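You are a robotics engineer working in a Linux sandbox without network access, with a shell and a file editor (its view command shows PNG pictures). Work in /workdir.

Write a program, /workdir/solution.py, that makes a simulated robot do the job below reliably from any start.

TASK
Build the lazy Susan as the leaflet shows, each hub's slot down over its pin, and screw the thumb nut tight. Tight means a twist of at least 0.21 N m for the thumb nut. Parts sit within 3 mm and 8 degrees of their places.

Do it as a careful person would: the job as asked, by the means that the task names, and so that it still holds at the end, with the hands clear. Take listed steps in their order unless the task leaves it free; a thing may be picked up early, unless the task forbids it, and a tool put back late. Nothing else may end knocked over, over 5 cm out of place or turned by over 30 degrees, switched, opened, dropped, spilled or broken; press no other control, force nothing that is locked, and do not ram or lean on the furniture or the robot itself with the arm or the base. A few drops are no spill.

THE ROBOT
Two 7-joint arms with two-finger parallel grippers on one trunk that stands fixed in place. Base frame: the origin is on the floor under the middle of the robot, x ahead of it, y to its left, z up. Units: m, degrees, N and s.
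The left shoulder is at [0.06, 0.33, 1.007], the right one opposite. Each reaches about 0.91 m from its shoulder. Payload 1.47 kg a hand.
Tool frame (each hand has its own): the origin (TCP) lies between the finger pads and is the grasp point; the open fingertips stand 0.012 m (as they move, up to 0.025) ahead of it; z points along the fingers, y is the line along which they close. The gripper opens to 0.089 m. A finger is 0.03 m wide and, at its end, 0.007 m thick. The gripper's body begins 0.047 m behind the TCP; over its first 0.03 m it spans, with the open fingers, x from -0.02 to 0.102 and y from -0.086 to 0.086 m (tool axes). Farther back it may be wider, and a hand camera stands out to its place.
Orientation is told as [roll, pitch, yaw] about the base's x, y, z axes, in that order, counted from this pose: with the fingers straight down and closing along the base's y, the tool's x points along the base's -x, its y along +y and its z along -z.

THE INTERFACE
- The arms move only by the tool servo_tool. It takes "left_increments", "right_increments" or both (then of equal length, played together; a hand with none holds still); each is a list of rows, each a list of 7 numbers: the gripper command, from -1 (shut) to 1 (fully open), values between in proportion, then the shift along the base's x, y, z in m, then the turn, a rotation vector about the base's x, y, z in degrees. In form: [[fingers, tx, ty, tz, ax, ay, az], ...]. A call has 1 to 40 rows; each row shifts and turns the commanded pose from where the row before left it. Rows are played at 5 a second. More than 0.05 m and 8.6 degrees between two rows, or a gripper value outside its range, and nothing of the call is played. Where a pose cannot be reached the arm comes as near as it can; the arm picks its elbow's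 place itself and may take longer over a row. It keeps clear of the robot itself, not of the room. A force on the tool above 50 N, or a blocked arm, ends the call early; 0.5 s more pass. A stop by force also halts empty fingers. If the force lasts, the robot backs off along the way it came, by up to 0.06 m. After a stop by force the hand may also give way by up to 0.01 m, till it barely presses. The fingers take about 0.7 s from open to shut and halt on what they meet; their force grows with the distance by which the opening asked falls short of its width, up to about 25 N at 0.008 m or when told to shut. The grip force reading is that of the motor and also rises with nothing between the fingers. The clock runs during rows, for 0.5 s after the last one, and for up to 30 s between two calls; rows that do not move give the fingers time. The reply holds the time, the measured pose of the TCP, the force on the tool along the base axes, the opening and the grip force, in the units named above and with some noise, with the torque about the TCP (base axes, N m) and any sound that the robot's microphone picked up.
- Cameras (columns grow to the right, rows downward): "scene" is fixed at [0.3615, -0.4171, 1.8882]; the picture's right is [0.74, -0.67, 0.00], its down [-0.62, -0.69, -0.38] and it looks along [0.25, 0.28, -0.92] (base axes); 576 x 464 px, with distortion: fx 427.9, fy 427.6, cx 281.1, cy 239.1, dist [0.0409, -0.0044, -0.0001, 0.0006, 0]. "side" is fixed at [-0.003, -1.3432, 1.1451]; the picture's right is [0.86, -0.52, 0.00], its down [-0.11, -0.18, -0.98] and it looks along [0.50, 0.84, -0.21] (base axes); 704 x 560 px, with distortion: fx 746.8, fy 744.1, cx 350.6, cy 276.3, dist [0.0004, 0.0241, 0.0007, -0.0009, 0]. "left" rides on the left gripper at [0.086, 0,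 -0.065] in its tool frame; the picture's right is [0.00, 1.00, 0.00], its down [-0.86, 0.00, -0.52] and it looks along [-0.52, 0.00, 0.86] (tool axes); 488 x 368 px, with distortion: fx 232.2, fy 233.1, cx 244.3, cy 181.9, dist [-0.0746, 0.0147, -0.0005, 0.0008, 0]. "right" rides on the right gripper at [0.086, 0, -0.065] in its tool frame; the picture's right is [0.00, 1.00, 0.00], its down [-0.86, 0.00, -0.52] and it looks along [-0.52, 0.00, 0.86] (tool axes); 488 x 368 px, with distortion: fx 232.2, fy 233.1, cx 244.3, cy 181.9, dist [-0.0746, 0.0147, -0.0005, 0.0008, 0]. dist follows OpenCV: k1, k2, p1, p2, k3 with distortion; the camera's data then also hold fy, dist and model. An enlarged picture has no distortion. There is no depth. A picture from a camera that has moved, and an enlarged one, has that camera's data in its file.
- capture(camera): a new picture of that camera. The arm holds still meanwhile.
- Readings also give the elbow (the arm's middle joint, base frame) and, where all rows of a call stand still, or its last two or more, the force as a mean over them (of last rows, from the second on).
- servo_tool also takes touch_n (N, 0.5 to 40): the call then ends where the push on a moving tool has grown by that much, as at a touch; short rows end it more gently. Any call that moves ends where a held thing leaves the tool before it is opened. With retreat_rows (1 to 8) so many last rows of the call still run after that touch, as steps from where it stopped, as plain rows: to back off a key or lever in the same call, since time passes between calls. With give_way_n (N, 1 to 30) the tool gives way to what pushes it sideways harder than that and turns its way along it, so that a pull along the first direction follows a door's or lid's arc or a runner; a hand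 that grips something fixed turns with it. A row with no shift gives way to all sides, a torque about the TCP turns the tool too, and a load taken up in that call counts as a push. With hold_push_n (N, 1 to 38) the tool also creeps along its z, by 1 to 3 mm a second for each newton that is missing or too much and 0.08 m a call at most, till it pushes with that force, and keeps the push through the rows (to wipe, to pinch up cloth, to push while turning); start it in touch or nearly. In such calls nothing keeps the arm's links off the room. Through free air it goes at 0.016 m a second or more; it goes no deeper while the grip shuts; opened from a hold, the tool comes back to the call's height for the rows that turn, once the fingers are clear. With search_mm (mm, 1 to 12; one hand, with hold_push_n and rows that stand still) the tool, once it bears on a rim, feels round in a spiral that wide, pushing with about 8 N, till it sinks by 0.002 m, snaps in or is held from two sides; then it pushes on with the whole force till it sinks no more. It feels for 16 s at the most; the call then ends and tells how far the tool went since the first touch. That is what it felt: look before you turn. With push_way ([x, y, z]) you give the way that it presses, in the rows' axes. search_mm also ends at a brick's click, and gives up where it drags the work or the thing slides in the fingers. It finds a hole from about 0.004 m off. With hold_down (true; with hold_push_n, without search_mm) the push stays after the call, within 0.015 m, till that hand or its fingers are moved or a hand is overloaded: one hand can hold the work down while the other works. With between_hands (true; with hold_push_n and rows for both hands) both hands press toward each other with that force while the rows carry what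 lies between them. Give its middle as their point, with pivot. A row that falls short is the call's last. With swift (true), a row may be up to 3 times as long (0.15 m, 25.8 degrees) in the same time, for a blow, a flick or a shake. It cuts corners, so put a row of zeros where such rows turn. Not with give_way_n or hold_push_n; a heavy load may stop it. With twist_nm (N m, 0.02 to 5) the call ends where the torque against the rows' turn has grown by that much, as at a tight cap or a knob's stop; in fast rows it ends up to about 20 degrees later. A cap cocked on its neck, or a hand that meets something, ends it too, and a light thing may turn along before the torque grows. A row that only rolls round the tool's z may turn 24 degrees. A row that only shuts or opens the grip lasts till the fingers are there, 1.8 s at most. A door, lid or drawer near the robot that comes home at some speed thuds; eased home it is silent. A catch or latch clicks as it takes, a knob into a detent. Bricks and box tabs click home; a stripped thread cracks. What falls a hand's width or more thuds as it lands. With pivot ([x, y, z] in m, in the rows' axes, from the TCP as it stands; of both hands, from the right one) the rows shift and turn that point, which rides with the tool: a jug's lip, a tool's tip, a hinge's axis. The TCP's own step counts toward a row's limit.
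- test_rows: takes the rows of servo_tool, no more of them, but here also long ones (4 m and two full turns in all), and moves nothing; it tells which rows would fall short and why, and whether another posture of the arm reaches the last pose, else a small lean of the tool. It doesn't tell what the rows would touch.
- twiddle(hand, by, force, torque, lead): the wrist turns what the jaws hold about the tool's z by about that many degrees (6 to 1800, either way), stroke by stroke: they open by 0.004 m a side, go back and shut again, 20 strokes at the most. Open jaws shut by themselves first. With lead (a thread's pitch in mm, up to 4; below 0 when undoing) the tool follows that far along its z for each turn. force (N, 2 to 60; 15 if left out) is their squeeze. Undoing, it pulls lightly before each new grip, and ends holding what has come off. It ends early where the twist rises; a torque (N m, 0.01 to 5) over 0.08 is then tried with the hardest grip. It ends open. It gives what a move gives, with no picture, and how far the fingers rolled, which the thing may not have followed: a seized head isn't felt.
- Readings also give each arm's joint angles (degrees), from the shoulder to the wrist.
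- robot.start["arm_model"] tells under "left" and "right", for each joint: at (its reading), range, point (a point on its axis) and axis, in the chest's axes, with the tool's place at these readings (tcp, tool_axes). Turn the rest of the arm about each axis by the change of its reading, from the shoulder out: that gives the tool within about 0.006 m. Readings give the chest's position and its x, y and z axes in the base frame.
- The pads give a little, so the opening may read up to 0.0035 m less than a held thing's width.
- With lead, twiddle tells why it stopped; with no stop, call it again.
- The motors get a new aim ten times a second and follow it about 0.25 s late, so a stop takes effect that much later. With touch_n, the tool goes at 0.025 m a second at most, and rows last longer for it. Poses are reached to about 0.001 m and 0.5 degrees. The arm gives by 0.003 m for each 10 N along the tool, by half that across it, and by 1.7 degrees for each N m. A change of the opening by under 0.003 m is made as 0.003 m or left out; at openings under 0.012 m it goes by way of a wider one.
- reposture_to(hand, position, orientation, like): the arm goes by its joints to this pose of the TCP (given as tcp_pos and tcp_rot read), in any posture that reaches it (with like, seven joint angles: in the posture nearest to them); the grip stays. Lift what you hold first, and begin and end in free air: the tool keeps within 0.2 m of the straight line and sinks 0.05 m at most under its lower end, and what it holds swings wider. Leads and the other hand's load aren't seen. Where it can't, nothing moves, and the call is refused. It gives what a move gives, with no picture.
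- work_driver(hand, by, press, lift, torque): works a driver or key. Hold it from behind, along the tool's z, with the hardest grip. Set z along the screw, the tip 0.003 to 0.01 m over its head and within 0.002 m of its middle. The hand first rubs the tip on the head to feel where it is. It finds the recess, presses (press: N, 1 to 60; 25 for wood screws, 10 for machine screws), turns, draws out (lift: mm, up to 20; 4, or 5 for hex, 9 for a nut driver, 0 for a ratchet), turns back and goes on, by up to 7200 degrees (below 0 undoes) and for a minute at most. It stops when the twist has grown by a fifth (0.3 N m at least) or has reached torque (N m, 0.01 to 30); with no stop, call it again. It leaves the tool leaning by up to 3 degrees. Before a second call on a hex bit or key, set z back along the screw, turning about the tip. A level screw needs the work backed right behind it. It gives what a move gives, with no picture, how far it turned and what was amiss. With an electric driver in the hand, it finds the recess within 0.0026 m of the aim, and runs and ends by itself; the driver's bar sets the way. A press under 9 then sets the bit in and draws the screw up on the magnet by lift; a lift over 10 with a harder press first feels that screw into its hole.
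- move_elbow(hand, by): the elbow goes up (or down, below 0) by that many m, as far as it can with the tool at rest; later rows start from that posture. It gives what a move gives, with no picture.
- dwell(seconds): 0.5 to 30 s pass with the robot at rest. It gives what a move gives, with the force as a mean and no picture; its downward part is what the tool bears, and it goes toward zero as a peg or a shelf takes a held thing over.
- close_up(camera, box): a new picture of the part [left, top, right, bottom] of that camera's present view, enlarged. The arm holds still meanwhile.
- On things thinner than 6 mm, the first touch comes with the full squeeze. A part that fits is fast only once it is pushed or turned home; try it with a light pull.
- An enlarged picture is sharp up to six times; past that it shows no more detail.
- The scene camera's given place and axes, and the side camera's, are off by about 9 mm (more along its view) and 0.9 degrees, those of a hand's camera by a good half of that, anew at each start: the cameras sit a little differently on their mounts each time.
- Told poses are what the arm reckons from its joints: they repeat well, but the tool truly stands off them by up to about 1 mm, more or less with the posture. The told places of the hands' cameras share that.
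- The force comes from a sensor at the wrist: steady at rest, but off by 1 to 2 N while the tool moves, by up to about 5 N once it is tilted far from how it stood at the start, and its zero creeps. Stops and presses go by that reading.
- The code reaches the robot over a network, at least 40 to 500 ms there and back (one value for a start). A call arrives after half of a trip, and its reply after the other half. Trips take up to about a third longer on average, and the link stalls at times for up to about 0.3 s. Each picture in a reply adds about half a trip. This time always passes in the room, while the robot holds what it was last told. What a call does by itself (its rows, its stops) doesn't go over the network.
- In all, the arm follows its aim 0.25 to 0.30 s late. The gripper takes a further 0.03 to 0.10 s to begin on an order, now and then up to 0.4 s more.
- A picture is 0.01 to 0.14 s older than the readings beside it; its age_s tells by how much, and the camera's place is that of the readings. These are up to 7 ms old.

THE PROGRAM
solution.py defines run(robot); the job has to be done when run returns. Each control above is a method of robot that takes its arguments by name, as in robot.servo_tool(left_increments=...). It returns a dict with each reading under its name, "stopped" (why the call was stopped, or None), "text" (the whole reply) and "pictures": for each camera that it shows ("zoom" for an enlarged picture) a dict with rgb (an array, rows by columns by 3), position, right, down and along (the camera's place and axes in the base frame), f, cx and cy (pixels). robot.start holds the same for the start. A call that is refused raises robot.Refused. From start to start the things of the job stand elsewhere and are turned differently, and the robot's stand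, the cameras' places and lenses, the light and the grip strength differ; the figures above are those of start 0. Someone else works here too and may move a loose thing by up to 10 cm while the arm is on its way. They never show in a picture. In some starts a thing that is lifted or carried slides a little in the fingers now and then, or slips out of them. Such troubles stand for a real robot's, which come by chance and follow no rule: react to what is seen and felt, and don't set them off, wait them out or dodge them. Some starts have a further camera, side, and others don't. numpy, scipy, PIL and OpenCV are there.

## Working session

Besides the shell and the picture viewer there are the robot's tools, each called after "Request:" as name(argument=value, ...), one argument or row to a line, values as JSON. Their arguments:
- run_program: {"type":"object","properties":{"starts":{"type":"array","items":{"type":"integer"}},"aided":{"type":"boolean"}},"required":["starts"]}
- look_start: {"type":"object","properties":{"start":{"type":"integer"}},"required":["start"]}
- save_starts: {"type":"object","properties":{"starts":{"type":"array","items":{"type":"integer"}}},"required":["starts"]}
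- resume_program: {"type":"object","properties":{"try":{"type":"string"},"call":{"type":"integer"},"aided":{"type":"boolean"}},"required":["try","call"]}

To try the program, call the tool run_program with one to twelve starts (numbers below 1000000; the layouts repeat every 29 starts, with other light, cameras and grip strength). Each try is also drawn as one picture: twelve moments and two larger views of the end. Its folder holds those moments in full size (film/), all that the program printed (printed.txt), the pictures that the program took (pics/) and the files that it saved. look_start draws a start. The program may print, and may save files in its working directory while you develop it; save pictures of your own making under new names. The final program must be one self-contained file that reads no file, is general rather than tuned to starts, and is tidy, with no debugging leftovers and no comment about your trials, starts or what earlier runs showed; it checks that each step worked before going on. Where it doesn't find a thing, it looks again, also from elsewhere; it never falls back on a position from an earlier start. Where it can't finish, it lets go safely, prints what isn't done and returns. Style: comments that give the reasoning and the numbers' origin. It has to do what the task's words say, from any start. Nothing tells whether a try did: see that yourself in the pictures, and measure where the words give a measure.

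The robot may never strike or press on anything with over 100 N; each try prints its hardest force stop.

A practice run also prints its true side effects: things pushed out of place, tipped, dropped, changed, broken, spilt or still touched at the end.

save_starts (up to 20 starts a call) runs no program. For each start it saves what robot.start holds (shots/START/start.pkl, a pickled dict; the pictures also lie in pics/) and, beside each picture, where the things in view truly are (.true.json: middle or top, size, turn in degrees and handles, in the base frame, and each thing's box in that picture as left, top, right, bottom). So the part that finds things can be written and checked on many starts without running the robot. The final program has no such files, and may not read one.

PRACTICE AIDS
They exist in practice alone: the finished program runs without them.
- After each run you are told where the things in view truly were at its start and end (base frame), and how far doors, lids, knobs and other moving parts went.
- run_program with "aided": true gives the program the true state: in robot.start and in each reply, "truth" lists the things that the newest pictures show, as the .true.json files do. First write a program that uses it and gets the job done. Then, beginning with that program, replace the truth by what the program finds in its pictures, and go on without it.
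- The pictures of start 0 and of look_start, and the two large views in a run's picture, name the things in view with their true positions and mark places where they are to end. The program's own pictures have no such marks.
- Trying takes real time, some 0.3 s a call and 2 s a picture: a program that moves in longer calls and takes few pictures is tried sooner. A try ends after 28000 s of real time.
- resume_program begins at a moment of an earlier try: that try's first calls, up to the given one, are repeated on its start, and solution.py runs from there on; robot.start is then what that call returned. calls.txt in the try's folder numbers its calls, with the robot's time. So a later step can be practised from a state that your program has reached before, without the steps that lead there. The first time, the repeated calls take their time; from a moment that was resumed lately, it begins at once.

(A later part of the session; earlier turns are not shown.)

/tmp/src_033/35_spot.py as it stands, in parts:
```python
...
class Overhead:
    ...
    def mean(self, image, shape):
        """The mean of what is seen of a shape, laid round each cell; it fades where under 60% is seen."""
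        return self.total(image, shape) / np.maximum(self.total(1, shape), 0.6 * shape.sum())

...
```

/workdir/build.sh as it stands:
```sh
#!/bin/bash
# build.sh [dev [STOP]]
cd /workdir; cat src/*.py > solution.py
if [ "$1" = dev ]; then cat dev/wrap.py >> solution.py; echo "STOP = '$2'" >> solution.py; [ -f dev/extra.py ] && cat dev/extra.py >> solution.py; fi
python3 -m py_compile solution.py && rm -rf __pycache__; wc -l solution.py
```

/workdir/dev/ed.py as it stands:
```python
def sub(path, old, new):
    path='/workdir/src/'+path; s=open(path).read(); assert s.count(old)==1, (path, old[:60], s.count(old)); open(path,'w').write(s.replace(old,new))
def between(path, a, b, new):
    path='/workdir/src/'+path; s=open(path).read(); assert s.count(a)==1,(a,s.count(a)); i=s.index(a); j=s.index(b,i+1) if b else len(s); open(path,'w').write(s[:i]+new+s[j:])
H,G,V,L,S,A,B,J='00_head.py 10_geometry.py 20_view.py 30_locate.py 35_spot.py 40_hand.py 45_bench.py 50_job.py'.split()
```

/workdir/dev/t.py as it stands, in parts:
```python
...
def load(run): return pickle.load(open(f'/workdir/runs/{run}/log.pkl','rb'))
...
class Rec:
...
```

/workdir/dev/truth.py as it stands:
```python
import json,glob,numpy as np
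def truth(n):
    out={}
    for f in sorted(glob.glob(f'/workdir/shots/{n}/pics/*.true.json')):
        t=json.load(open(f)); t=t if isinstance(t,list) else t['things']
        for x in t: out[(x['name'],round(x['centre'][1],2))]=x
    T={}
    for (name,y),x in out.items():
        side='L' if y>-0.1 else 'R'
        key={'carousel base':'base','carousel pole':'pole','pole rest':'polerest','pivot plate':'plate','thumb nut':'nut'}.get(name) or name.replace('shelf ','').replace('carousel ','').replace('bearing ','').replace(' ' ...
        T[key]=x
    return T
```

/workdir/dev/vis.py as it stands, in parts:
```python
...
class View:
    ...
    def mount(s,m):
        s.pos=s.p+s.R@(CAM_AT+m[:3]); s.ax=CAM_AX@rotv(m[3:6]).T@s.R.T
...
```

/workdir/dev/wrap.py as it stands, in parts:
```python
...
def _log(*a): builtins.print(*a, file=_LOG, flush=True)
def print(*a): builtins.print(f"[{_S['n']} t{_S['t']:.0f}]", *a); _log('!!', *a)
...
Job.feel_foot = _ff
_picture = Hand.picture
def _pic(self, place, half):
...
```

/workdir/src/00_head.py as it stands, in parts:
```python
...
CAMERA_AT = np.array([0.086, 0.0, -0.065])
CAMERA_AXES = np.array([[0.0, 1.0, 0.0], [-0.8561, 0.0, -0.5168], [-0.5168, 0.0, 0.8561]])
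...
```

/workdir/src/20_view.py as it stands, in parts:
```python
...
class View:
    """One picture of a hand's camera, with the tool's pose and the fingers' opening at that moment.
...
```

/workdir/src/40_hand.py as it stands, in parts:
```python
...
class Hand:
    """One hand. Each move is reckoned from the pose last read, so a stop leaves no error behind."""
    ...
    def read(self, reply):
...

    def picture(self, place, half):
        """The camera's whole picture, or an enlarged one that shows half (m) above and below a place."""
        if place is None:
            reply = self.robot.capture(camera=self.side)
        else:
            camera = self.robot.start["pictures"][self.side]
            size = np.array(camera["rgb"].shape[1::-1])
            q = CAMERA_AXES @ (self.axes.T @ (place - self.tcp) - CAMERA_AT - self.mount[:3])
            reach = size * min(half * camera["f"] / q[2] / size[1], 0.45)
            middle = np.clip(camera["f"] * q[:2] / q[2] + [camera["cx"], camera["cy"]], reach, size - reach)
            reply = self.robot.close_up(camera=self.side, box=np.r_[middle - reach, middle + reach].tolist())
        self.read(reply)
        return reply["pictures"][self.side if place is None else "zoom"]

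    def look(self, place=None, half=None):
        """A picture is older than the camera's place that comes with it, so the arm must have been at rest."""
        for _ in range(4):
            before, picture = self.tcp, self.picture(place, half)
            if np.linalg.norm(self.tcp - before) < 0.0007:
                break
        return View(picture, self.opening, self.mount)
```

Request:
run_program(
  starts=[1,2,4,8,11,16,19,20,21,22,23,24],
  aided=true,
)

```text
start 1: the program ran to its end; ended at 6 s after 3 calls; force stops 0; side effects: none; picture: runs/035_start1/film.png
truly, at the start (base frame, m): carousel base middle [0.754, -0.104, 0.761], turned -95.0 degrees; carousel pole middle [0.573, -0.097, 0.759], turned -3.0 degrees; shelf pin middle [0.669, 0.049, 0.757], turned -77.0 degrees; shelf hub middle [0.577, 0.127, 0.751], turned -82.0 degrees; bearing ring middle [0.568, 0.207, 0.744], turned -85.0 degrees; carousel shelf middle [0.77, 0.244, 0.755], turned -86.0 degrees; shelf collar middle [0.578, 0.269, 0.747], turned -74.0 degrees; shelf pin middle [0.692, -0.261, 0.757], turned -79.0 degrees; shelf hub middle [0.662, -0.332, 0.751], turned -87.0 degrees; bearing ring middle [0.661, -0.484, 0.744], turned -80.0 degrees; carousel shelf middle [0.852, -0.438, 0.755], turned -95.0 degrees; shelf collar middle [0.673, -0.414, 0.747], turned -79.0 degrees; pivot plate middle [0.561, 0.376, 0.746], turned -87.0 degrees; thumb nut middle [0.644, -0.583, 0.747], turned -122.0 degrees; pole rest middle [0.574, -0.096, 0.749], turned -93.0 degrees; pin rest middle [0.669, 0.05, 0.748], turned -77.0 degrees
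truly, at the end (base frame, m): carousel base middle [0.754, -0.104, 0.761], turned -95.0 degrees; carousel pole middle [0.573, -0.097, 0.759], turned -3.0 degrees; shelf pin middle [0.669, 0.049, 0.757], turned -77.0 degrees; shelf hub middle [0.577, 0.127, 0.751], turned -82.0 degrees; bearing ring middle [0.568, 0.207, 0.744], turned -85.0 degrees; carousel shelf middle [0.77, 0.244, 0.755], turned -86.0 degrees; shelf collar middle [0.578, 0.269, 0.747], turned -74.0 degrees; shelf pin middle [0.692, -0.261, 0.757], turned -79.0 degrees; shelf hub middle [0.662, -0.332, 0.751], turned -87.0 degrees; bearing ring middle [0.661, -0.484, 0.744], turned -80.0 degrees; carousel shelf middle [0.852, -0.438, 0.755], turned -95.0 degrees; shelf collar middle [0.673, -0.414, 0.747], turned -79.0 degrees; pivot plate middle [0.561, 0.376, 0.746], turned -87.0 degrees; thumb nut middle [0.644, -0.583, 0.747], turned -122.0 degrees; pole rest middle [0.574, -0.096, 0.749], turned -93.0 degrees; pin rest middle [0.669, 0.05, 0.748], turned -77.0 degrees
7, in scan
    return self.bench.update(hand.look(), set(self.wanted), sought)
                             ~~~~~~~~~^^
  File "solution.py", line 978, in look
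    before, picture = self.tcp, self.picture(place, half)
                                ~~~~~~~~~~~~^^^^^^^^^^^^^
  File "solution.py", line 2001, in _pic
    b = self.tcp; r = _picture(self, place, half); d = np.linalg.norm(self.tcp - b)
                      ~~~~~~~~^^^^^^^^^^^^^^^^^^^
  File "solution.py", line 972, in picture
    self.read(reply)
    ~~~~~~~~~^^^^^^^
  File "solution.py", line 850, in read
    self.tcp, self.force, self.moment, self.joints = (
    ^^^^^^^^^^^^^^^^^^^^^^^^^^^^^^^^^^^^^^^^^^^^^^
  File "solution.py", line 851, in <genexpr>
    np.array(reply[f"{self.side}_{name}"]) for name in ("tcp_pos", "ft_force", "moment", "joint angles"))
             ~~~~~^^^^^^^^^^^^^^^^^^^^^^^
KeyError: 'left_tcp_pos'

calls 3 time 6 cpu 1

start 2: the program ran to its end; ended at 6 s after 3 calls; force stops 0; side effects: none; picture: runs/035_start2/film.png
truly, at the start (base frame, m): carousel base middle [0.8, -0.095, 0.761], turned -82.0 degrees; carousel pole middle [0.592, -0.101, 0.759], turned -1.0 degrees; shelf pin middle [0.738, 0.08, 0.757], turned -90.0 degrees; shelf hub middle [0.57, 0.121, 0.751], turned -65.0 degrees; bearing ring middle [0.554, 0.214, 0.744], turned -98.0 degrees; carousel shelf middle [0.776, 0.254, 0.755], turned -98.0 degrees; shelf collar middle [0.554, 0.287, 0.747], turned -107.0 degrees; shelf pin middle [0.725, -0.256, 0.757], turned -81.0 degrees; shelf hub middle [0.568, -0.315, 0.751], turned -85.0 degrees; bearing ring middle [0.569, -0.382, 0.744], turned -90.0 degrees; carousel shelf middle [0.809, -0.459, 0.755], turned -81.0 degrees; shelf collar middle [0.625, -0.406, 0.747], turned -93.0 degrees; pivot plate middle [0.568, 0.375, 0.746], turned -105.0 degrees; thumb nut middle [0.577,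 -0.53, 0.747], turned -100.0 degrees; pole rest middle [0.593, -0.101, 0.749], turned -91.0 degrees; pin rest middle [0.725, -0.256, 0.748], turned -81.0 degrees
truly, at the end (base frame, m): carousel base middle [0.8, -0.095, 0.761], turned -82.0 degrees; carousel pole middle [0.592, -0.101, 0.759], turned -1.0 degrees; shelf pin middle [0.738, 0.08, 0.757], turned -90.0 degrees; shelf hub middle [0.57, 0.121, 0.751], turned -65.0 degrees; bearing ring middle [0.554, 0.214, 0.744], turned -98.0 degrees; carousel shelf middle [0.776, 0.254, 0.755], turned -98.0 degrees; shelf collar middle [0.554, 0.287, 0.747], turned -107.0 degrees; shelf pin middle [0.725, -0.256, 0.757], turned -81.0 degrees; shelf hub middle [0.568, -0.315, 0.751], turned -85.0 degrees; bearing ring middle [0.569, -0.382, 0.744], turned -90.0 degrees; carousel shelf middle [0.809, -0.459, 0.755], turned -81.0 degrees; shelf collar middle [0.625, -0.406, 0.747], turned -93.0 degrees; pivot plate middle [0.568, 0.375, 0.746], turned -105.0 degrees; thumb nut middle [0.577, -0.53, 0.747], turned -100.0 degrees; pole rest middle [0.593, -0.101, 0.749], turned -91.0 degrees; pin rest middle [0.738, 0.081, 0.748], turned -90.0 degrees
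7, in scan
    return self.bench.update(hand.look(), set(self.wanted), sought)
                             ~~~~~~~~~^^
  File "solution.py", line 978, in look
    before, picture = self.tcp, self.picture(place, half)
                                ~~~~~~~~~~~~^^^^^^^^^^^^^
  File "solution.py", line 2001, in _pic
    b = self.tcp; r = _picture(self, place, half); d = np.linalg.norm(self.tcp - b)
                      ~~~~~~~~^^^^^^^^^^^^^^^^^^^
  File "solution.py", line 972, in picture
    self.read(reply)
    ~~~~~~~~~^^^^^^^
  File "solution.py", line 850, in read
    self.tcp, self.force, self.moment, self.joints = (
    ^^^^^^^^^^^^^^^^^^^^^^^^^^^^^^^^^^^^^^^^^^^^^^
  File "solution.py", line 851, in <genexpr>
    np.array(reply[f"{self.side}_{name}"]) for name in ("tcp_pos", "ft_force", "moment", "joint angles"))
             ~~~~~^^^^^^^^^^^^^^^^^^^^^^^
KeyError: 'left_tcp_pos'

calls 3 time 6 cpu 1

start 4: the program ran to its end; ended at 7 s after 3 calls; force stops 0; side effects: none; picture: runs/035_start4/film.png
truly, at the start (base frame, m): carousel base middle [0.74, -0.125, 0.761], turned -90.0 degrees; carousel pole middle [0.559, -0.077, 0.759], turned -2.0 degrees; shelf pin middle [0.756, 0.053, 0.757], turned -92.0 degrees; shelf hub middle [0.582, 0.131, 0.751], turned -95.0 degrees; bearing ring middle [0.593, 0.196, 0.744], turned -88.0 degrees; carousel shelf middle [0.764, 0.243, 0.755], turned -91.0 degrees; shelf collar middle [0.559, 0.315, 0.747], turned -77.0 degrees; shelf pin middle [0.673, -0.306, 0.757], turned -102.0 degrees; shelf hub middle [0.565, -0.324, 0.751], turned -115.0 degrees; bearing ring middle [0.605, -0.412, 0.744], turned -68.0 degrees; carousel shelf middle [0.876, -0.402, 0.755], turned -99.0 degrees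; shelf collar middle [0.678, -0.498, 0.747], turned -114.0 degrees; pivot plate middle [0.567, 0.388, 0.746], turned -106.0 degrees; thumb nut middle [0.677, -0.578, 0.747], turned -103.0 degrees; pole rest middle [0.56, -0.077, 0.749], turned -92.0 degrees
truly, at the end (base frame, m): carousel base middle [0.74, -0.125, 0.761], turned -90.0 degrees; carousel pole middle [0.559, -0.077, 0.759], turned -2.0 degrees; shelf pin middle [0.756, 0.053, 0.757], turned -92.0 degrees; shelf hub middle [0.582, 0.131, 0.751], turned -95.0 degrees; bearing ring middle [0.593, 0.196, 0.744], turned -88.0 degrees; carousel shelf middle [0.764, 0.243, 0.755], turned -91.0 degrees; shelf collar middle [0.559, 0.315, 0.747], turned -77.0 degrees; shelf pin middle [0.673, -0.306, 0.757], turned -102.0 degrees; shelf hub middle [0.565, -0.324, 0.751], turned -115.0 degrees; bearing ring middle [0.605, -0.412, 0.744], turned -68.0 degrees; carousel shelf middle [0.876, -0.402, 0.755], turned -99.0 degrees; shelf collar middle [0.678, -0.498, 0.747], turned -114.0 degrees; pivot plate middle [0.567, 0.388, 0.746], turned -106.0 degrees; thumb nut middle [0.677, -0.578, 0.747], turned -103.0 degrees; pole rest middle [0.56, -0.077, 0.749], turned -92.0 degrees; pin rest middle [0.756, 0.054, 0.748], turned -92.0 degrees
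7, in scan
    return self.bench.update(hand.look(), set(self.wanted), sought)
                             ~~~~~~~~~^^
  File "solution.py", line 978, in look
    before, picture = self.tcp, self.picture(place, half)
                                ~~~~~~~~~~~~^^^^^^^^^^^^^
  File "solution.py", line 2001, in _pic
    b = self.tcp; r = _picture(self, place, half); d = np.linalg.norm(self.tcp - b)
                      ~~~~~~~~^^^^^^^^^^^^^^^^^^^
  File "solution.py", line 972, in picture
    self.read(reply)
    ~~~~~~~~~^^^^^^^
  File "solution.py", line 850, in read
    self.tcp, self.force, self.moment, self.joints = (
    ^^^^^^^^^^^^^^^^^^^^^^^^^^^^^^^^^^^^^^^^^^^^^^
  File "solution.py", line 851, in <genexpr>
    np.array(reply[f"{self.side}_{name}"]) for name in ("tcp_pos", "ft_force", "moment", "joint angles"))
             ~~~~~^^^^^^^^^^^^^^^^^^^^^^^
KeyError: 'left_tcp_pos'

calls 3 time 6 cpu 1

start 8: the program ran to its end; ended at 7 s after 3 calls; force stops 0; side effects: none; picture: runs/035_start8/film.png
truly, at the start (base frame, m): carousel base middle [0.736, -0.095, 0.761], turned -94.0 degrees; carousel pole middle [0.547, -0.082, 0.759], turned 3.0 degrees; shelf pin middle [0.677, 0.075, 0.757], turned -81.0 degrees; shelf hub middle [0.563, 0.116, 0.751], turned -91.0 degrees; bearing ring middle [0.59, 0.182, 0.744], turned -95.0 degrees; carousel shelf middle [0.772, 0.252, 0.755], turned -85.0 degrees; shelf collar middle [0.546, 0.262, 0.747], turned -94.0 degrees; shelf pin middle [0.669, -0.266, 0.757], turned -85.0 degrees; shelf hub middle [0.56, -0.27, 0.751], turned -103.0 degrees; bearing ring middle [0.596, -0.394, 0.744], turned -76.0 degrees; carousel shelf middle [0.803, -0.437, 0.755], turned -95.0 degrees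; shelf collar middle [0.552, -0.488, 0.747], turned -66.0 degrees; pivot plate middle [0.575, 0.38, 0.746], turned -81.0 degrees; thumb nut middle [0.563, -0.553, 0.747], turned -94.0 degrees; pole rest middle [0.548, -0.082, 0.749], turned -87.0 degrees; pin rest middle [0.669, -0.266, 0.748], turned -85.0 degrees
truly, at the end (base frame, m): carousel base middle [0.736, -0.095, 0.761], turned -94.0 degrees; carousel pole middle [0.547, -0.082, 0.759], turned 3.0 degrees; shelf pin middle [0.677, 0.075, 0.757], turned -81.0 degrees; shelf hub middle [0.563, 0.116, 0.751], turned -91.0 degrees; bearing ring middle [0.59, 0.182, 0.744], turned -95.0 degrees; carousel shelf middle [0.772, 0.252, 0.755], turned -85.0 degrees; shelf collar middle [0.546, 0.262, 0.747], turned -94.0 degrees; shelf pin middle [0.669, -0.266, 0.757], turned -85.0 degrees; shelf hub middle [0.56, -0.27, 0.751], turned -103.0 degrees; bearing ring middle [0.596, -0.394, 0.744], turned -76.0 degrees; carousel shelf middle [0.803, -0.437, 0.755], turned -95.0 degrees; shelf collar middle [0.552, -0.488, 0.747], turned -66.0 degrees; pivot plate middle [0.575, 0.38, 0.746], turned -81.0 degrees; thumb nut middle [0.563, -0.553, 0.747], turned -94.0 degrees; pole rest middle [0.548, -0.082, 0.749], turned -87.0 degrees; pin rest middle [0.677, 0.076, 0.748], turned -81.0 degrees
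7, in scan
    return self.bench.update(hand.look(), set(self.wanted), sought)
                             ~~~~~~~~~^^
  File "solution.py", line 978, in look
    before, picture = self.tcp, self.picture(place, half)
                                ~~~~~~~~~~~~^^^^^^^^^^^^^
  File "solution.py", line 2001, in _pic
    b = self.tcp; r = _picture(self, place, half); d = np.linalg.norm(self.tcp - b)
                      ~~~~~~~~^^^^^^^^^^^^^^^^^^^
  File "solution.py", line 972, in picture
    self.read(reply)
    ~~~~~~~~~^^^^^^^
  File "solution.py", line 850, in read
    self.tcp, self.force, self.moment, self.joints = (
    ^^^^^^^^^^^^^^^^^^^^^^^^^^^^^^^^^^^^^^^^^^^^^^
  File "solution.py", line 851, in <genexpr>
    np.array(reply[f"{self.side}_{name}"]) for name in ("tcp_pos", "ft_force", "moment", "joint angles"))
             ~~~~~^^^^^^^^^^^^^^^^^^^^^^^
KeyError: 'left_tcp_pos'

calls 3 time 6 cpu 1

start 11: the program ran to its end; ended at 6 s after 3 calls; force stops 0; side effects: none; picture: runs/035_start11/film.png
truly, at the start (base frame, m): carousel base middle [0.802, -0.084, 0.761], turned -84.0 degrees; carousel pole middle [0.574, -0.121, 0.759], turned 7.0 degrees; shelf pin middle [0.736, 0.078, 0.757], turned -61.0 degrees; shelf hub middle [0.562, 0.084, 0.751], turned -109.0 degrees; bearing ring middle [0.591, 0.207, 0.744], turned -75.0 degrees; carousel shelf middle [0.772, 0.258, 0.755], turned -92.0 degrees; shelf collar middle [0.559, 0.143, 0.747], turned -90.0 degrees; shelf pin middle [0.666, -0.284, 0.757], turned -109.0 degrees; shelf hub middle [0.655, -0.366, 0.751], turned -87.0 degrees; bearing ring middle [0.558, -0.312, 0.744], turned -99.0 degrees; carousel shelf middle [0.866, -0.373, 0.755], turned -100.0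 degrees; shelf collar middle [0.557, -0.474, 0.747], turned -61.0 degrees; pivot plate middle [0.578, 0.389, 0.746], turned -79.0 degrees; thumb nut middle [0.555, -0.578, 0.747], turned -58.0 degrees; pole rest middle [0.574, -0.121, 0.749], turned -83.0 degrees; pin rest middle [0.666, -0.284, 0.748], turned -109.0 degrees
truly, at the end (base frame, m): carousel base middle [0.802, -0.084, 0.761], turned -84.0 degrees; carousel pole middle [0.574, -0.121, 0.759], turned 7.0 degrees; shelf pin middle [0.736, 0.078, 0.757], turned -61.0 degrees; shelf hub middle [0.562, 0.084, 0.751], turned -109.0 degrees; bearing ring middle [0.591, 0.207, 0.744], turned -75.0 degrees; carousel shelf middle [0.772, 0.258, 0.755], turned -92.0 degrees; shelf collar middle [0.559, 0.143, 0.747], turned -90.0 degrees; shelf pin middle [0.666, -0.284, 0.757], turned -109.0 degrees; shelf hub middle [0.655, -0.366, 0.751], turned -87.0 degrees; bearing ring middle [0.558, -0.312, 0.744], turned -99.0 degrees; carousel shelf middle [0.866, -0.373, 0.755], turned -100.0 degrees; shelf collar middle [0.557, -0.474, 0.747], turned -61.0 degrees; pivot plate middle [0.578, 0.389, 0.746], turned -79.0 degrees; thumb nut middle [0.555, -0.578, 0.747], turned -58.0 degrees; pole rest middle [0.574, -0.121, 0.749], turned -83.0 degrees; pin rest middle [0.666, -0.284, 0.748], turned -109.0 degrees
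7, in scan
    return self.bench.update(hand.look(), set(self.wanted), sought)
                             ~~~~~~~~~^^
  File "solution.py", line 978, in look
    before, picture = self.tcp, self.picture(place, half)
                                ~~~~~~~~~~~~^^^^^^^^^^^^^
  File "solution.py", line 2001, in _pic
    b = self.tcp; r = _picture(self, place, half); d = np.linalg.norm(self.tcp - b)
                      ~~~~~~~~^^^^^^^^^^^^^^^^^^^
  File "solution.py", line 972, in picture
    self.read(reply)
    ~~~~~~~~~^^^^^^^
  File "solution.py", line 850, in read
    self.tcp, self.force, self.moment, self.joints = (
    ^^^^^^^^^^^^^^^^^^^^^^^^^^^^^^^^^^^^^^^^^^^^^^
  File "solution.py", line 851, in <genexpr>
    np.array(reply[f"{self.side}_{name}"]) for name in ("tcp_pos", "ft_force", "moment", "joint angles"))
             ~~~~~^^^^^^^^^^^^^^^^^^^^^^^
KeyError: 'left_tcp_pos'

calls 3 time 6 cpu 0

start 16: the program ran to its end; ended at 6 s after 3 calls; force stops 0; side effects: none; picture: runs/035_start16/film.png
truly, at the start (base frame, m): carousel base middle [0.724, -0.109, 0.761], turned -88.0 degrees; carousel pole middle [0.571, -0.102, 0.759], turned 4.0 degrees; shelf pin middle [0.697, 0.04, 0.757], turned -90.0 degrees; shelf hub middle [0.575, 0.112, 0.751], turned -75.0 degrees; bearing ring middle [0.583, 0.192, 0.744], turned -65.0 degrees; carousel shelf middle [0.755, 0.225, 0.755], turned -90.0 degrees; shelf collar middle [0.558, 0.269, 0.747], turned -86.0 degrees; shelf pin middle [0.638, -0.278, 0.757], turned -80.0 degrees; shelf hub middle [0.636, -0.408, 0.751], turned -77.0 degrees; bearing ring middle [0.555, -0.363, 0.744], turned -101.0 degrees; carousel shelf middle [0.851, -0.395, 0.755], turned -102.0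 degrees; shelf collar middle [0.548, -0.463, 0.747], turned -97.0 degrees; pivot plate middle [0.699, 0.418, 0.746], turned -123.0 degrees; thumb nut middle [0.608, -0.524, 0.747], turned -65.0 degrees; pin rest middle [0.638, -0.277, 0.748], turned -80.0 degrees; pole rest middle [0.572, -0.101, 0.749], turned -86.0 degrees
truly, at the end (base frame, m): carousel base middle [0.724, -0.109, 0.761], turned -88.0 degrees; carousel pole middle [0.571, -0.102, 0.759], turned 4.0 degrees; shelf pin middle [0.697, 0.04, 0.757], turned -90.0 degrees; shelf hub middle [0.575, 0.112, 0.751], turned -75.0 degrees; bearing ring middle [0.583, 0.192, 0.744], turned -65.0 degrees; carousel shelf middle [0.755, 0.225, 0.755], turned -90.0 degrees; shelf collar middle [0.558, 0.269, 0.747], turned -86.0 degrees; shelf pin middle [0.638, -0.278, 0.757], turned -80.0 degrees; shelf hub middle [0.636, -0.408, 0.751], turned -77.0 degrees; bearing ring middle [0.555, -0.363, 0.744], turned -101.0 degrees; carousel shelf middle [0.851, -0.395, 0.755], turned -102.0 degrees; shelf collar middle [0.548, -0.463, 0.747], turned -97.0 degrees; pivot plate middle [0.699, 0.418, 0.746], turned -123.0 degrees; thumb nut middle [0.608, -0.524, 0.747], turned -65.0 degrees; pin rest middle [0.638, -0.277, 0.748], turned -80.0 degrees; pole rest middle [0.572, -0.101, 0.749], turned -86.0 degrees
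7, in scan
    return self.bench.update(hand.look(), set(self.wanted), sought)
                             ~~~~~~~~~^^
  File "solution.py", line 978, in look
    before, picture = self.tcp, self.picture(place, half)
                                ~~~~~~~~~~~~^^^^^^^^^^^^^
  File "solution.py", line 2001, in _pic
    b = self.tcp; r = _picture(self, place, half); d = np.linalg.norm(self.tcp - b)
                      ~~~~~~~~^^^^^^^^^^^^^^^^^^^
  File "solution.py", line 972, in picture
    self.read(reply)
    ~~~~~~~~~^^^^^^^
  File "solution.py", line 850, in read
    self.tcp, self.force, self.moment, self.joints = (
    ^^^^^^^^^^^^^^^^^^^^^^^^^^^^^^^^^^^^^^^^^^^^^^
  File "solution.py", line 851, in <genexpr>
    np.array(reply[f"{self.side}_{name}"]) for name in ("tcp_pos", "ft_force", "moment", "joint angles"))
             ~~~~~^^^^^^^^^^^^^^^^^^^^^^^
KeyError: 'left_tcp_pos'

calls 3 time 6 cpu 1

start 19: the program ran to its end; ended at 6 s after 3 calls; force stops 0; side effects: none; picture: runs/035_start19/film.png
truly, at the start (base frame, m): carousel base middle [0.789, -0.094, 0.761], turned -88.0 degrees; carousel pole middle [0.557, -0.14, 0.759], turned -1.0 degrees; shelf pin middle [0.627, 0.079, 0.757], turned -59.0 degrees; shelf hub middle [0.556, 0.139, 0.751], turned -94.0 degrees; bearing ring middle [0.561, 0.207, 0.744], turned -81.0 degrees; carousel shelf middle [0.764, 0.253, 0.755], turned -89.0 degrees; shelf collar middle [0.596, 0.264, 0.747], turned -83.0 degrees; shelf pin middle [0.673, -0.262, 0.757], turned -78.0 degrees; shelf hub middle [0.653, -0.334, 0.751], turned -107.0 degrees; bearing ring middle [0.559, -0.401, 0.744], turned -72.0 degrees; carousel shelf middle [0.857, -0.455, 0.755], turned -75.0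 degrees; shelf collar middle [0.588, -0.464, 0.747], turned -90.0 degrees; pivot plate middle [0.589, 0.331, 0.746], turned -95.0 degrees; thumb nut middle [0.642, -0.484, 0.747], turned -60.0 degrees; pole rest middle [0.558, -0.14, 0.749], turned -91.0 degrees; pin rest middle [0.627, 0.079, 0.748], turned -59.0 degrees
truly, at the end (base frame, m): carousel base middle [0.789, -0.094, 0.761], turned -88.0 degrees; carousel pole middle [0.557, -0.14, 0.759], turned -1.0 degrees; shelf pin middle [0.627, 0.079, 0.757], turned -59.0 degrees; shelf hub middle [0.556, 0.139, 0.751], turned -94.0 degrees; bearing ring middle [0.561, 0.207, 0.744], turned -81.0 degrees; carousel shelf middle [0.764, 0.253, 0.755], turned -89.0 degrees; shelf collar middle [0.596, 0.264, 0.747], turned -83.0 degrees; shelf pin middle [0.673, -0.262, 0.757], turned -78.0 degrees; shelf hub middle [0.653, -0.334, 0.751], turned -107.0 degrees; bearing ring middle [0.559, -0.401, 0.744], turned -72.0 degrees; carousel shelf middle [0.857, -0.455, 0.755], turned -75.0 degrees; shelf collar middle [0.588, -0.464, 0.747], turned -90.0 degrees; pivot plate middle [0.589, 0.331, 0.746], turned -95.0 degrees; thumb nut middle [0.642, -0.484, 0.747], turned -60.0 degrees; pole rest middle [0.558, -0.14, 0.749], turned -91.0 degrees; pin rest middle [0.627, 0.079, 0.748], turned -59.0 degrees
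7, in scan
    return self.bench.update(hand.look(), set(self.wanted), sought)
                             ~~~~~~~~~^^
  File "solution.py", line 978, in look
    before, picture = self.tcp, self.picture(place, half)
                                ~~~~~~~~~~~~^^^^^^^^^^^^^
  File "solution.py", line 2001, in _pic
    b = self.tcp; r = _picture(self, place, half); d = np.linalg.norm(self.tcp - b)
                      ~~~~~~~~^^^^^^^^^^^^^^^^^^^
  File "solution.py", line 972, in picture
    self.read(reply)
    ~~~~~~~~~^^^^^^^
  File "solution.py", line 850, in read
    self.tcp, self.force, self.moment, self.joints = (
    ^^^^^^^^^^^^^^^^^^^^^^^^^^^^^^^^^^^^^^^^^^^^^^
  File "solution.py", line 851, in <genexpr>
    np.array(reply[f"{self.side}_{name}"]) for name in ("tcp_pos", "ft_force", "moment", "joint angles"))
             ~~~~~^^^^^^^^^^^^^^^^^^^^^^^
KeyError: 'left_tcp_pos'

calls 3 time 6 cpu 1

start 20: the program ran to its end; ended at 7 s after 3 calls; force stops 0; side effects: none; picture: runs/035_start20/film.png
truly, at the start (base frame, m): carousel base middle [0.772, -0.109, 0.761], turned -94.0 degrees; carousel pole middle [0.55, -0.118, 0.759], turned 1.0 degrees; shelf pin middle [0.674, 0.071, 0.757], turned -67.0 degrees; shelf hub middle [0.561, 0.1, 0.751], turned -100.0 degrees; bearing ring middle [0.582, 0.168, 0.744], turned -77.0 degrees; carousel shelf middle [0.756, 0.26, 0.755], turned -91.0 degrees; shelf collar middle [0.575, 0.296, 0.747], turned -106.0 degrees; shelf pin middle [0.672, -0.269, 0.757], turned -85.0 degrees; shelf hub middle [0.573, -0.305, 0.751], turned -101.0 degrees; bearing ring middle [0.566, -0.376, 0.744], turned -99.0 degrees; carousel shelf middle [0.77, -0.442, 0.755], turned -90.0 degrees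; shelf collar middle [0.566, -0.488, 0.747], turned -99.0 degrees; pivot plate middle [0.573, 0.365, 0.746], turned -85.0 degrees; thumb nut middle [0.585, -0.585, 0.747], turned -109.0 degrees; pole rest middle [0.551, -0.118, 0.749], turned -89.0 degrees; pin rest middle [0.672, -0.269, 0.748], turned -85.0 degrees
truly, at the end (base frame, m): carousel base middle [0.772, -0.109, 0.761], turned -94.0 degrees; carousel pole middle [0.55, -0.118, 0.759], turned 1.0 degrees; shelf pin middle [0.674, 0.071, 0.757], turned -67.0 degrees; shelf hub middle [0.561, 0.1, 0.751], turned -100.0 degrees; bearing ring middle [0.582, 0.168, 0.744], turned -77.0 degrees; carousel shelf middle [0.756, 0.26, 0.755], turned -91.0 degrees; shelf collar middle [0.575, 0.296, 0.747], turned -106.0 degrees; shelf pin middle [0.672, -0.269, 0.757], turned -85.0 degrees; shelf hub middle [0.573, -0.305, 0.751], turned -101.0 degrees; bearing ring middle [0.566, -0.376, 0.744], turned -99.0 degrees; carousel shelf middle [0.77, -0.442, 0.755], turned -90.0 degrees; shelf collar middle [0.566, -0.488, 0.747], turned -99.0 degrees; pivot plate middle [0.573, 0.365, 0.746], turned -85.0 degrees; thumb nut middle [0.585, -0.585, 0.747], turned -109.0 degrees; pole rest middle [0.551, -0.118, 0.749], turned -89.0 degrees; pin rest middle [0.673, 0.072, 0.748], turned -67.0 degrees
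7, in scan
    return self.bench.update(hand.look(), set(self.wanted), sought)
                             ~~~~~~~~~^^
  File "solution.py", line 978, in look
    before, picture = self.tcp, self.picture(place, half)
                                ~~~~~~~~~~~~^^^^^^^^^^^^^
  File "solution.py", line 2001, in _pic
    b = self.tcp; r = _picture(self, place, half); d = np.linalg.norm(self.tcp - b)
                      ~~~~~~~~^^^^^^^^^^^^^^^^^^^
  File "solution.py", line 972, in picture
    self.read(reply)
    ~~~~~~~~~^^^^^^^
  File "solution.py", line 850, in read
    self.tcp, self.force, self.moment, self.joints = (
    ^^^^^^^^^^^^^^^^^^^^^^^^^^^^^^^^^^^^^^^^^^^^^^
  File "solution.py", line 851, in <genexpr>
    np.array(reply[f"{self.side}_{name}"]) for name in ("tcp_pos", "ft_force", "moment", "joint angles"))
             ~~~~~^^^^^^^^^^^^^^^^^^^^^^^
KeyError: 'left_tcp_pos'

calls 3 time 6 cpu 0

start 21: the program ran to its end; ended at 7 s after 3 calls; force stops 0; side effects: none; picture: runs/035_start21/film.png
truly, at the start (base frame, m): carousel base middle [0.802, -0.106, 0.761], turned -88.0 degrees; carousel pole middle [0.588, -0.111, 0.759], turned 0.0 degrees; shelf pin middle [0.638, 0.067, 0.757], turned -112.0 degrees; shelf hub middle [0.57, 0.081, 0.751], turned -83.0 degrees; bearing ring middle [0.579, 0.21, 0.744], turned -99.0 degrees; carousel shelf middle [0.767, 0.254, 0.755], turned -83.0 degrees; shelf collar middle [0.57, 0.289, 0.747], turned -110.0 degrees; shelf pin middle [0.758, -0.281, 0.757], turned -73.0 degrees; shelf hub middle [0.577, -0.334, 0.751], turned -96.0 degrees; bearing ring middle [0.663, -0.276, 0.744], turned -97.0 degrees; carousel shelf middle [0.763, -0.468, 0.755], turned -87.0 degrees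; shelf collar middle [0.582, -0.494, 0.747], turned -102.0 degrees; pivot plate middle [0.563, 0.385, 0.746], turned -81.0 degrees; thumb nut middle [0.568, -0.577, 0.747], turned -91.0 degrees; pole rest middle [0.589, -0.111, 0.749], turned -90.0 degrees; pin rest middle [0.638, 0.067, 0.748], turned -112.0 degrees
truly, at the end (base frame, m): carousel base middle [0.802, -0.106, 0.761], turned -88.0 degrees; carousel pole middle [0.588, -0.111, 0.759], turned 0.0 degrees; shelf pin middle [0.638, 0.067, 0.757], turned -112.0 degrees; shelf hub middle [0.57, 0.081, 0.751], turned -83.0 degrees; bearing ring middle [0.579, 0.21, 0.744], turned -99.0 degrees; carousel shelf middle [0.767, 0.254, 0.755], turned -83.0 degrees; shelf collar middle [0.57, 0.289, 0.747], turned -110.0 degrees; shelf pin middle [0.758, -0.281, 0.757], turned -73.0 degrees; shelf hub middle [0.577, -0.334, 0.751], turned -96.0 degrees; bearing ring middle [0.663, -0.276, 0.744], turned -97.0 degrees; carousel shelf middle [0.763, -0.468, 0.755], turned -87.0 degrees; shelf collar middle [0.582, -0.494, 0.747], turned -102.0 degrees; pivot plate middle [0.563, 0.385, 0.746], turned -81.0 degrees; thumb nut middle [0.568, -0.577, 0.747], turned -91.0 degrees; pole rest middle [0.589, -0.111, 0.749], turned -90.0 degrees; pin rest middle [0.638, 0.067, 0.748], turned -112.0 degrees
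7, in scan
    return self.bench.update(hand.look(), set(self.wanted), sought)
                             ~~~~~~~~~^^
  File "solution.py", line 978, in look
    before, picture = self.tcp, self.picture(place, half)
                                ~~~~~~~~~~~~^^^^^^^^^^^^^
  File "solution.py", line 2001, in _pic
    b = self.tcp; r = _picture(self, place, half); d = np.linalg.norm(self.tcp - b)
                      ~~~~~~~~^^^^^^^^^^^^^^^^^^^
  File "solution.py", line 972, in picture
    self.read(reply)
    ~~~~~~~~~^^^^^^^
  File "solution.py", line 850, in read
    self.tcp, self.force, self.moment, self.joints = (
    ^^^^^^^^^^^^^^^^^^^^^^^^^^^^^^^^^^^^^^^^^^^^^^
  File "solution.py", line 851, in <genexpr>
    np.array(reply[f"{self.side}_{name}"]) for name in ("tcp_pos", "ft_force", "moment", "joint angles"))
             ~~~~~^^^^^^^^^^^^^^^^^^^^^^^
KeyError: 'left_tcp_pos'

calls 3 time 6 cpu 0

start 22: the program ran to its end; ended at 6 s after 3 calls; force stops 0; side effects: none; picture: runs/035_start22/film.png
truly, at the start (base frame, m): carousel base middle [0.753, -0.102, 0.761], turned -94.0 degrees; carousel pole middle [0.552, -0.081, 0.759], turned 3.0 degrees; shelf pin middle [0.644, 0.071, 0.757], turned -79.0 degrees; shelf hub middle [0.567, 0.108, 0.751], turned -84.0 degrees; bearing ring middle [0.574, 0.205, 0.744], turned -78.0 degrees; carousel shelf middle [0.774, 0.253, 0.755], turned -97.0 degrees; shelf collar middle [0.555, 0.267, 0.747], turned -82.0 degrees; shelf pin middle [0.627, -0.3, 0.757], turned -101.0 degrees; shelf hub middle [0.661, -0.408, 0.751], turned -69.0 degrees; bearing ring middle [0.576, -0.365, 0.744], turned -74.0 degrees; carousel shelf middle [0.868, -0.446, 0.755], turned -107.0 degrees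; shelf collar middle [0.566, -0.46, 0.747], turned -86.0 degrees; pivot plate middle [0.581, 0.362, 0.746], turned -101.0 degrees; thumb nut middle [0.644, -0.486, 0.747], turned -60.0 degrees; pole rest middle [0.553, -0.081, 0.749], turned -87.0 degrees; pin rest middle [0.644, 0.071, 0.748], turned -79.0 degrees
truly, at the end (base frame, m): carousel base middle [0.753, -0.102, 0.761], turned -94.0 degrees; carousel pole middle [0.552, -0.081, 0.759], turned 3.0 degrees; shelf pin middle [0.644, 0.071, 0.757], turned -79.0 degrees; shelf hub middle [0.567, 0.108, 0.751], turned -84.0 degrees; bearing ring middle [0.574, 0.205, 0.744], turned -78.0 degrees; carousel shelf middle [0.774, 0.253, 0.755], turned -97.0 degrees; shelf collar middle [0.555, 0.267, 0.747], turned -82.0 degrees; shelf pin middle [0.627, -0.3, 0.757], turned -101.0 degrees; shelf hub middle [0.661, -0.408, 0.751], turned -69.0 degrees; bearing ring middle [0.576, -0.365, 0.744], turned -74.0 degrees; carousel shelf middle [0.868, -0.446, 0.755], turned -107.0 degrees; shelf collar middle [0.566, -0.46, 0.747], turned -86.0 degrees; pivot plate middle [0.581, 0.362, 0.746], turned -101.0 degrees; thumb nut middle [0.644, -0.486, 0.747], turned -60.0 degrees; pole rest middle [0.553, -0.081, 0.749], turned -87.0 degrees; pin rest middle [0.627, -0.3, 0.748], turned -101.0 degrees
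7, in scan
    return self.bench.update(hand.look(), set(self.wanted), sought)
                             ~~~~~~~~~^^
  File "solution.py", line 978, in look
    before, picture = self.tcp, self.picture(place, half)
                                ~~~~~~~~~~~~^^^^^^^^^^^^^
  File "solution.py", line 2001, in _pic
    b = self.tcp; r = _picture(self, place, half); d = np.linalg.norm(self.tcp - b)
                      ~~~~~~~~^^^^^^^^^^^^^^^^^^^
  File "solution.py", line 972, in picture
    self.read(reply)
    ~~~~~~~~~^^^^^^^
  File "solution.py", line 850, in read
    self.tcp, self.force, self.moment, self.joints = (
    ^^^^^^^^^^^^^^^^^^^^^^^^^^^^^^^^^^^^^^^^^^^^^^
  File "solution.py", line 851, in <genexpr>
    np.array(reply[f"{self.side}_{name}"]) for name in ("tcp_pos", "ft_force", "moment", "joint angles"))
             ~~~~~^^^^^^^^^^^^^^^^^^^^^^^
KeyError: 'left_tcp_pos'

calls 3 time 6 cpu 1

start 23: the program ran to its end; ended at 7 s after 3 calls; force stops 0; side effects: none; picture: runs/035_start23/film.png
truly, at the start (base frame, m): carousel base middle [0.728, -0.105, 0.761], turned -85.0 degrees; carousel pole middle [0.565, -0.06, 0.759], turned -4.0 degrees; shelf pin middle [0.739, 0.071, 0.757], turned -93.0 degrees; shelf hub middle [0.571, 0.134, 0.751], turned -97.0 degrees; bearing ring middle [0.558, 0.205, 0.744], turned -88.0 degrees; carousel shelf middle [0.754, 0.232, 0.755], turned -90.0 degrees; shelf collar middle [0.563, 0.288, 0.747], turned -53.0 degrees; shelf pin middle [0.693, -0.268, 0.757], turned -86.0 degrees; shelf hub middle [0.572, -0.335, 0.751], turned -103.0 degrees; bearing ring middle [0.549, -0.407, 0.744], turned -86.0 degrees; carousel shelf middle [0.751, -0.432, 0.755], turned -90.0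 degrees; shelf collar middle [0.575, -0.472, 0.747], turned -109.0 degrees; pivot plate middle [0.57, 0.387, 0.746], turned -76.0 degrees; thumb nut middle [0.608, -0.602, 0.747], turned -104.0 degrees; pole rest middle [0.566, -0.06, 0.749], turned -94.0 degrees
truly, at the end (base frame, m): carousel base middle [0.728, -0.105, 0.761], turned -85.0 degrees; carousel pole middle [0.565, -0.06, 0.759], turned -4.0 degrees; shelf pin middle [0.739, 0.071, 0.757], turned -93.0 degrees; shelf hub middle [0.571, 0.134, 0.751], turned -97.0 degrees; bearing ring middle [0.558, 0.205, 0.744], turned -88.0 degrees; carousel shelf middle [0.754, 0.232, 0.755], turned -90.0 degrees; shelf collar middle [0.563, 0.288, 0.747], turned -53.0 degrees; shelf pin middle [0.693, -0.268, 0.757], turned -86.0 degrees; shelf hub middle [0.572, -0.335, 0.751], turned -103.0 degrees; bearing ring middle [0.549, -0.407, 0.744], turned -86.0 degrees; carousel shelf middle [0.751, -0.432, 0.755], turned -90.0 degrees; shelf collar middle [0.575, -0.472, 0.747], turned -109.0 degrees; pivot plate middle [0.57, 0.387, 0.746], turned -76.0 degrees; thumb nut middle [0.608, -0.602, 0.747], turned -104.0 degrees; pole rest middle [0.566, -0.06, 0.749], turned -94.0 degrees; pin rest middle [0.739, 0.071, 0.748], turned -93.0 degrees
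7, in scan
    return self.bench.update(hand.look(), set(self.wanted), sought)
                             ~~~~~~~~~^^
  File "solution.py", line 978, in look
    before, picture = self.tcp, self.picture(place, half)
                                ~~~~~~~~~~~~^^^^^^^^^^^^^
  File "solution.py", line 2001, in _pic
    b = self.tcp; r = _picture(self, place, half); d = np.linalg.norm(self.tcp - b)
                      ~~~~~~~~^^^^^^^^^^^^^^^^^^^
  File "solution.py", line 972, in picture
    self.read(reply)
    ~~~~~~~~~^^^^^^^
  File "solution.py", line 850, in read
    self.tcp, self.force, self.moment, self.joints = (
    ^^^^^^^^^^^^^^^^^^^^^^^^^^^^^^^^^^^^^^^^^^^^^^
  File "solution.py", line 851, in <genexpr>
    np.array(reply[f"{self.side}_{name}"]) for name in ("tcp_pos", "ft_force", "moment", "joint angles"))
             ~~~~~^^^^^^^^^^^^^^^^^^^^^^^
KeyError: 'left_tcp_pos'

calls 3 time 6 cpu 0

start 24: the program ran to its end; ended at 6 s after 3 calls; force stops 0; side effects: none; picture: runs/035_start24/film.png
truly, at the start (base frame, m): carousel base middle [0.766, -0.099, 0.761], turned -104.0 degrees; carousel pole middle [0.571, -0.126, 0.759], turned -6.0 degrees; shelf pin middle [0.663, 0.069, 0.757], turned -101.0 degrees; shelf hub middle [0.563, 0.124, 0.751], turned -101.0 degrees; bearing ring middle [0.585, 0.195, 0.744], turned -90.0 degrees; carousel shelf middle [0.76, 0.237, 0.755], turned -90.0 degrees; shelf collar middle [0.565, 0.306, 0.747], turned -66.0 degrees; shelf pin middle [0.645, -0.295, 0.757], turned -67.0 degrees; shelf hub middle [0.563, -0.308, 0.751], turned -115.0 degrees; bearing ring middle [0.615, -0.402, 0.744], turned -58.0 degrees; carousel shelf middle [0.818, -0.429, 0.755], turned -88.0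 degrees; shelf collar middle [0.582, -0.523, 0.747], turned -66.0 degrees; pivot plate middle [0.575, 0.383, 0.746], turned -106.0 degrees; thumb nut middle [0.703, -0.612, 0.747], turned -57.0 degrees; pole rest middle [0.572, -0.126, 0.749], turned -96.0 degrees; pin rest middle [0.644, -0.294, 0.748], turned -67.0 degrees
truly, at the end (base frame, m): carousel base middle [0.766, -0.099, 0.761], turned -104.0 degrees; carousel pole middle [0.571, -0.126, 0.759], turned -6.0 degrees; shelf pin middle [0.663, 0.069, 0.757], turned -101.0 degrees; shelf hub middle [0.563, 0.124, 0.751], turned -101.0 degrees; bearing ring middle [0.585, 0.195, 0.744], turned -90.0 degrees; carousel shelf middle [0.76, 0.237, 0.755], turned -90.0 degrees; shelf collar middle [0.565, 0.306, 0.747], turned -66.0 degrees; shelf pin middle [0.645, -0.295, 0.757], turned -67.0 degrees; shelf hub middle [0.563, -0.308, 0.751], turned -115.0 degrees; bearing ring middle [0.615, -0.402, 0.744], turned -58.0 degrees; carousel shelf middle [0.818, -0.429, 0.755], turned -88.0 degrees; shelf collar middle [0.582, -0.523, 0.747], turned -66.0 degrees; pivot plate middle [0.575, 0.383, 0.746], turned -106.0 degrees; thumb nut middle [0.703, -0.612, 0.747], turned -57.0 degrees; pole rest middle [0.572, -0.126, 0.749], turned -96.0 degrees; pin rest middle [0.644, -0.294, 0.748], turned -67.0 degrees
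7, in scan
    return self.bench.update(hand.look(), set(self.wanted), sought)
                             ~~~~~~~~~^^
  File "solution.py", line 978, in look
    before, picture = self.tcp, self.picture(place, half)
                                ~~~~~~~~~~~~^^^^^^^^^^^^^
  File "solution.py", line 2001, in _pic
    b = self.tcp; r = _picture(self, place, half); d = np.linalg.norm(self.tcp - b)
                      ~~~~~~~~^^^^^^^^^^^^^^^^^^^
  File "solution.py", line 972, in picture
    self.read(reply)
    ~~~~~~~~~^^^^^^^
  File "solution.py", line 850, in read
    self.tcp, self.force, self.moment, self.joints = (
    ^^^^^^^^^^^^^^^^^^^^^^^^^^^^^^^^^^^^^^^^^^^^^^
  File "solution.py", line 851, in <genexpr>
    np.array(reply[f"{self.side}_{name}"]) for name in ("tcp_pos", "ft_force", "moment", "joint angles"))
             ~~~~~^^^^^^^^^^^^^^^^^^^^^^^
KeyError: 'left_tcp_pos'

calls 3 time 6 cpu 1
```

```bash
cd /workdir/dev && rm -rf ../runs/035_* && cat > q9.py <<'E'
from t import *
import re,os
D=[];E=[];P=[]
for run in sorted(os.listdir('/workdir/runs')):
    if not run.startswith(('033','034')): continue
    R=Rec(run); last={'l':[], 'r':[]}; pv={}
    for l in open(f'/workdir/runs/{run}/log.txt'):
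        m=re.match(r'(\d+) t\d+ \w+ ([lr]) \d+ \[([^]]*)\].*?\[([- \d]+)\] ',l)
        if m: last[m[2]].append((int(m[1]),np.array(m[3].split(),float),m[4]))
    for n,p in R.pics.items():
        prev=[x for x in last[p['cam'][0]] if x[0]<n][-1]
        u,_,v=np.linalg.svd(np.array([p['right'],p['down'],p['along']])); ax=(u@v).T@CAMERA_AXES
        tcp=np.array(p['position'])-ax@CAMERA_AT
        D.append(ax.T@(tcp-prev[1]))
        if pv.get(p['cam'],(0,))[0]==prev[0]: E.append(np.linalg.norm(tcp-pv[p['cam']][1]))
        pv[p['cam']]=(prev[0],tcp)
D=np.array(D)*1e3
print(D.mean(0),D.std(0),np.percentile(E,[50,80,90,95,98,99])*1e3,len(E)); print({k:v for k,v in p.items() if k not in('rgb','truth')})
E
python3 q9.py; python3 - <<'E'
import pickle,numpy as np
s=pickle.load(open('/workdir/shots/3/start.pkl','rb'))
print(s['left_tcp_pos'],s['left_tcp_rot'],{k:v for k,v in s['pictures']['left'].items() if k!='rgb'})
E
```

```text
[-0.0291 -0.079   0.4029] [0.4712 0.4783 0.3651] [0.1328 0.2141 0.307  0.4403 0.9297 1.3667] 342
{'position': array([0.5291, 0.2922, 0.9968]), 'right': array([ 0.6833, -0.7302, -0.0081]), 'down': array([-0.6419, -0.5953, -0.4832]), 'along': array([ 0.348 ,  0.3354, -0.8755]), 'f': 232.2, 'cx': 244.3, 'cy': 181.9, 'fy': 233.1, 'dist': array([-0.0746,  0.0147, -0.0005,  0.0008,  0.    ]), 'model': 'radial', 'age_s': 0.038, 'n': 889, 'cam': 'left'}
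[0.4882, 0.2535, 1.0023] [0.0, 0.0, 0.0] {'position': array([0.402 , 0.2537, 1.0671]), 'right': array([-9.e-04,  1.e+00, -1.e-04]), 'down': array([8.562e-01, 8.000e-04, 5.166e-01]), 'along': array([ 5.166e-01,  4.000e-04, -8.562e-01]), 'f': 232.2, 'cx': 244.3, 'cy': 181.9, 'fy': 233.1, 'dist': array([-0.0746,  0.0147, -0.0005,  0.0008,  0.    ]), 'model': 'radial', 'age_s': 0.021}
```

```bash
cd /workdir/dev && python3 - <<'E'
from ed import *
between(A,'    def picture(self, place, half):',None,'''    def picture(self, place, half):
        if place is None:
            return self.robot.capture(camera=self.side)["pictures"][self.side]
        camera = self.robot.start["pictures"][self.side]
        size = np.array(camera["rgb"].shape[1::-1])
        q = CAMERA_AXES @ (self.axes.T @ (place - self.tcp) - CAMERA_AT - self.mount[:3])
        reach = size * min(half * camera["f"] / q[2] / size[1], 0.45)
        middle = np.clip(camera["f"] * q[:2] / q[2] + [camera["cx"], camera["cy"]], reach, size - reach)
        return self.robot.close_up(camera=self.side, box=np.r_[middle - reach, middle + reach].tolist())["pictures"]["zoom"]

    def look(self, place=None, half=None):
        """The camera's whole picture, or an enlarged one that shows half (m) above and below a place.
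        A picture is older than the camera's place that comes with it, so the arm must have been at rest."""
        for creep in (0.0015, 0.0004, 0.0004, 0.0004):
            before, view = self.tcp, View(self.picture(place, half), self.opening, self.mount)
            self.tcp, self.axes = view.tcp, view.tool_axes
            if np.linalg.norm(self.tcp - before) < creep:
                break
        return view
''')
s=open('wrap.py').read(); s=s[:s.index('_picture = Hand.picture')]
s+='''_look = Hand.look
def _lk(self, *a):
    b, n = self.tcp, _S['n']; r = _look(self, *a)
    if _S['n'] > n + 1: _log(f'  ~ moved {np.linalg.norm(self.tcp - b) * 1e3:.1f} in {_S["n"] - n}')
    return r
Hand.look = _lk
'''
open('wrap.py','w').write(s)
E
cd ..; ./build.sh dev ""
```

```text
2003 solution.py
```

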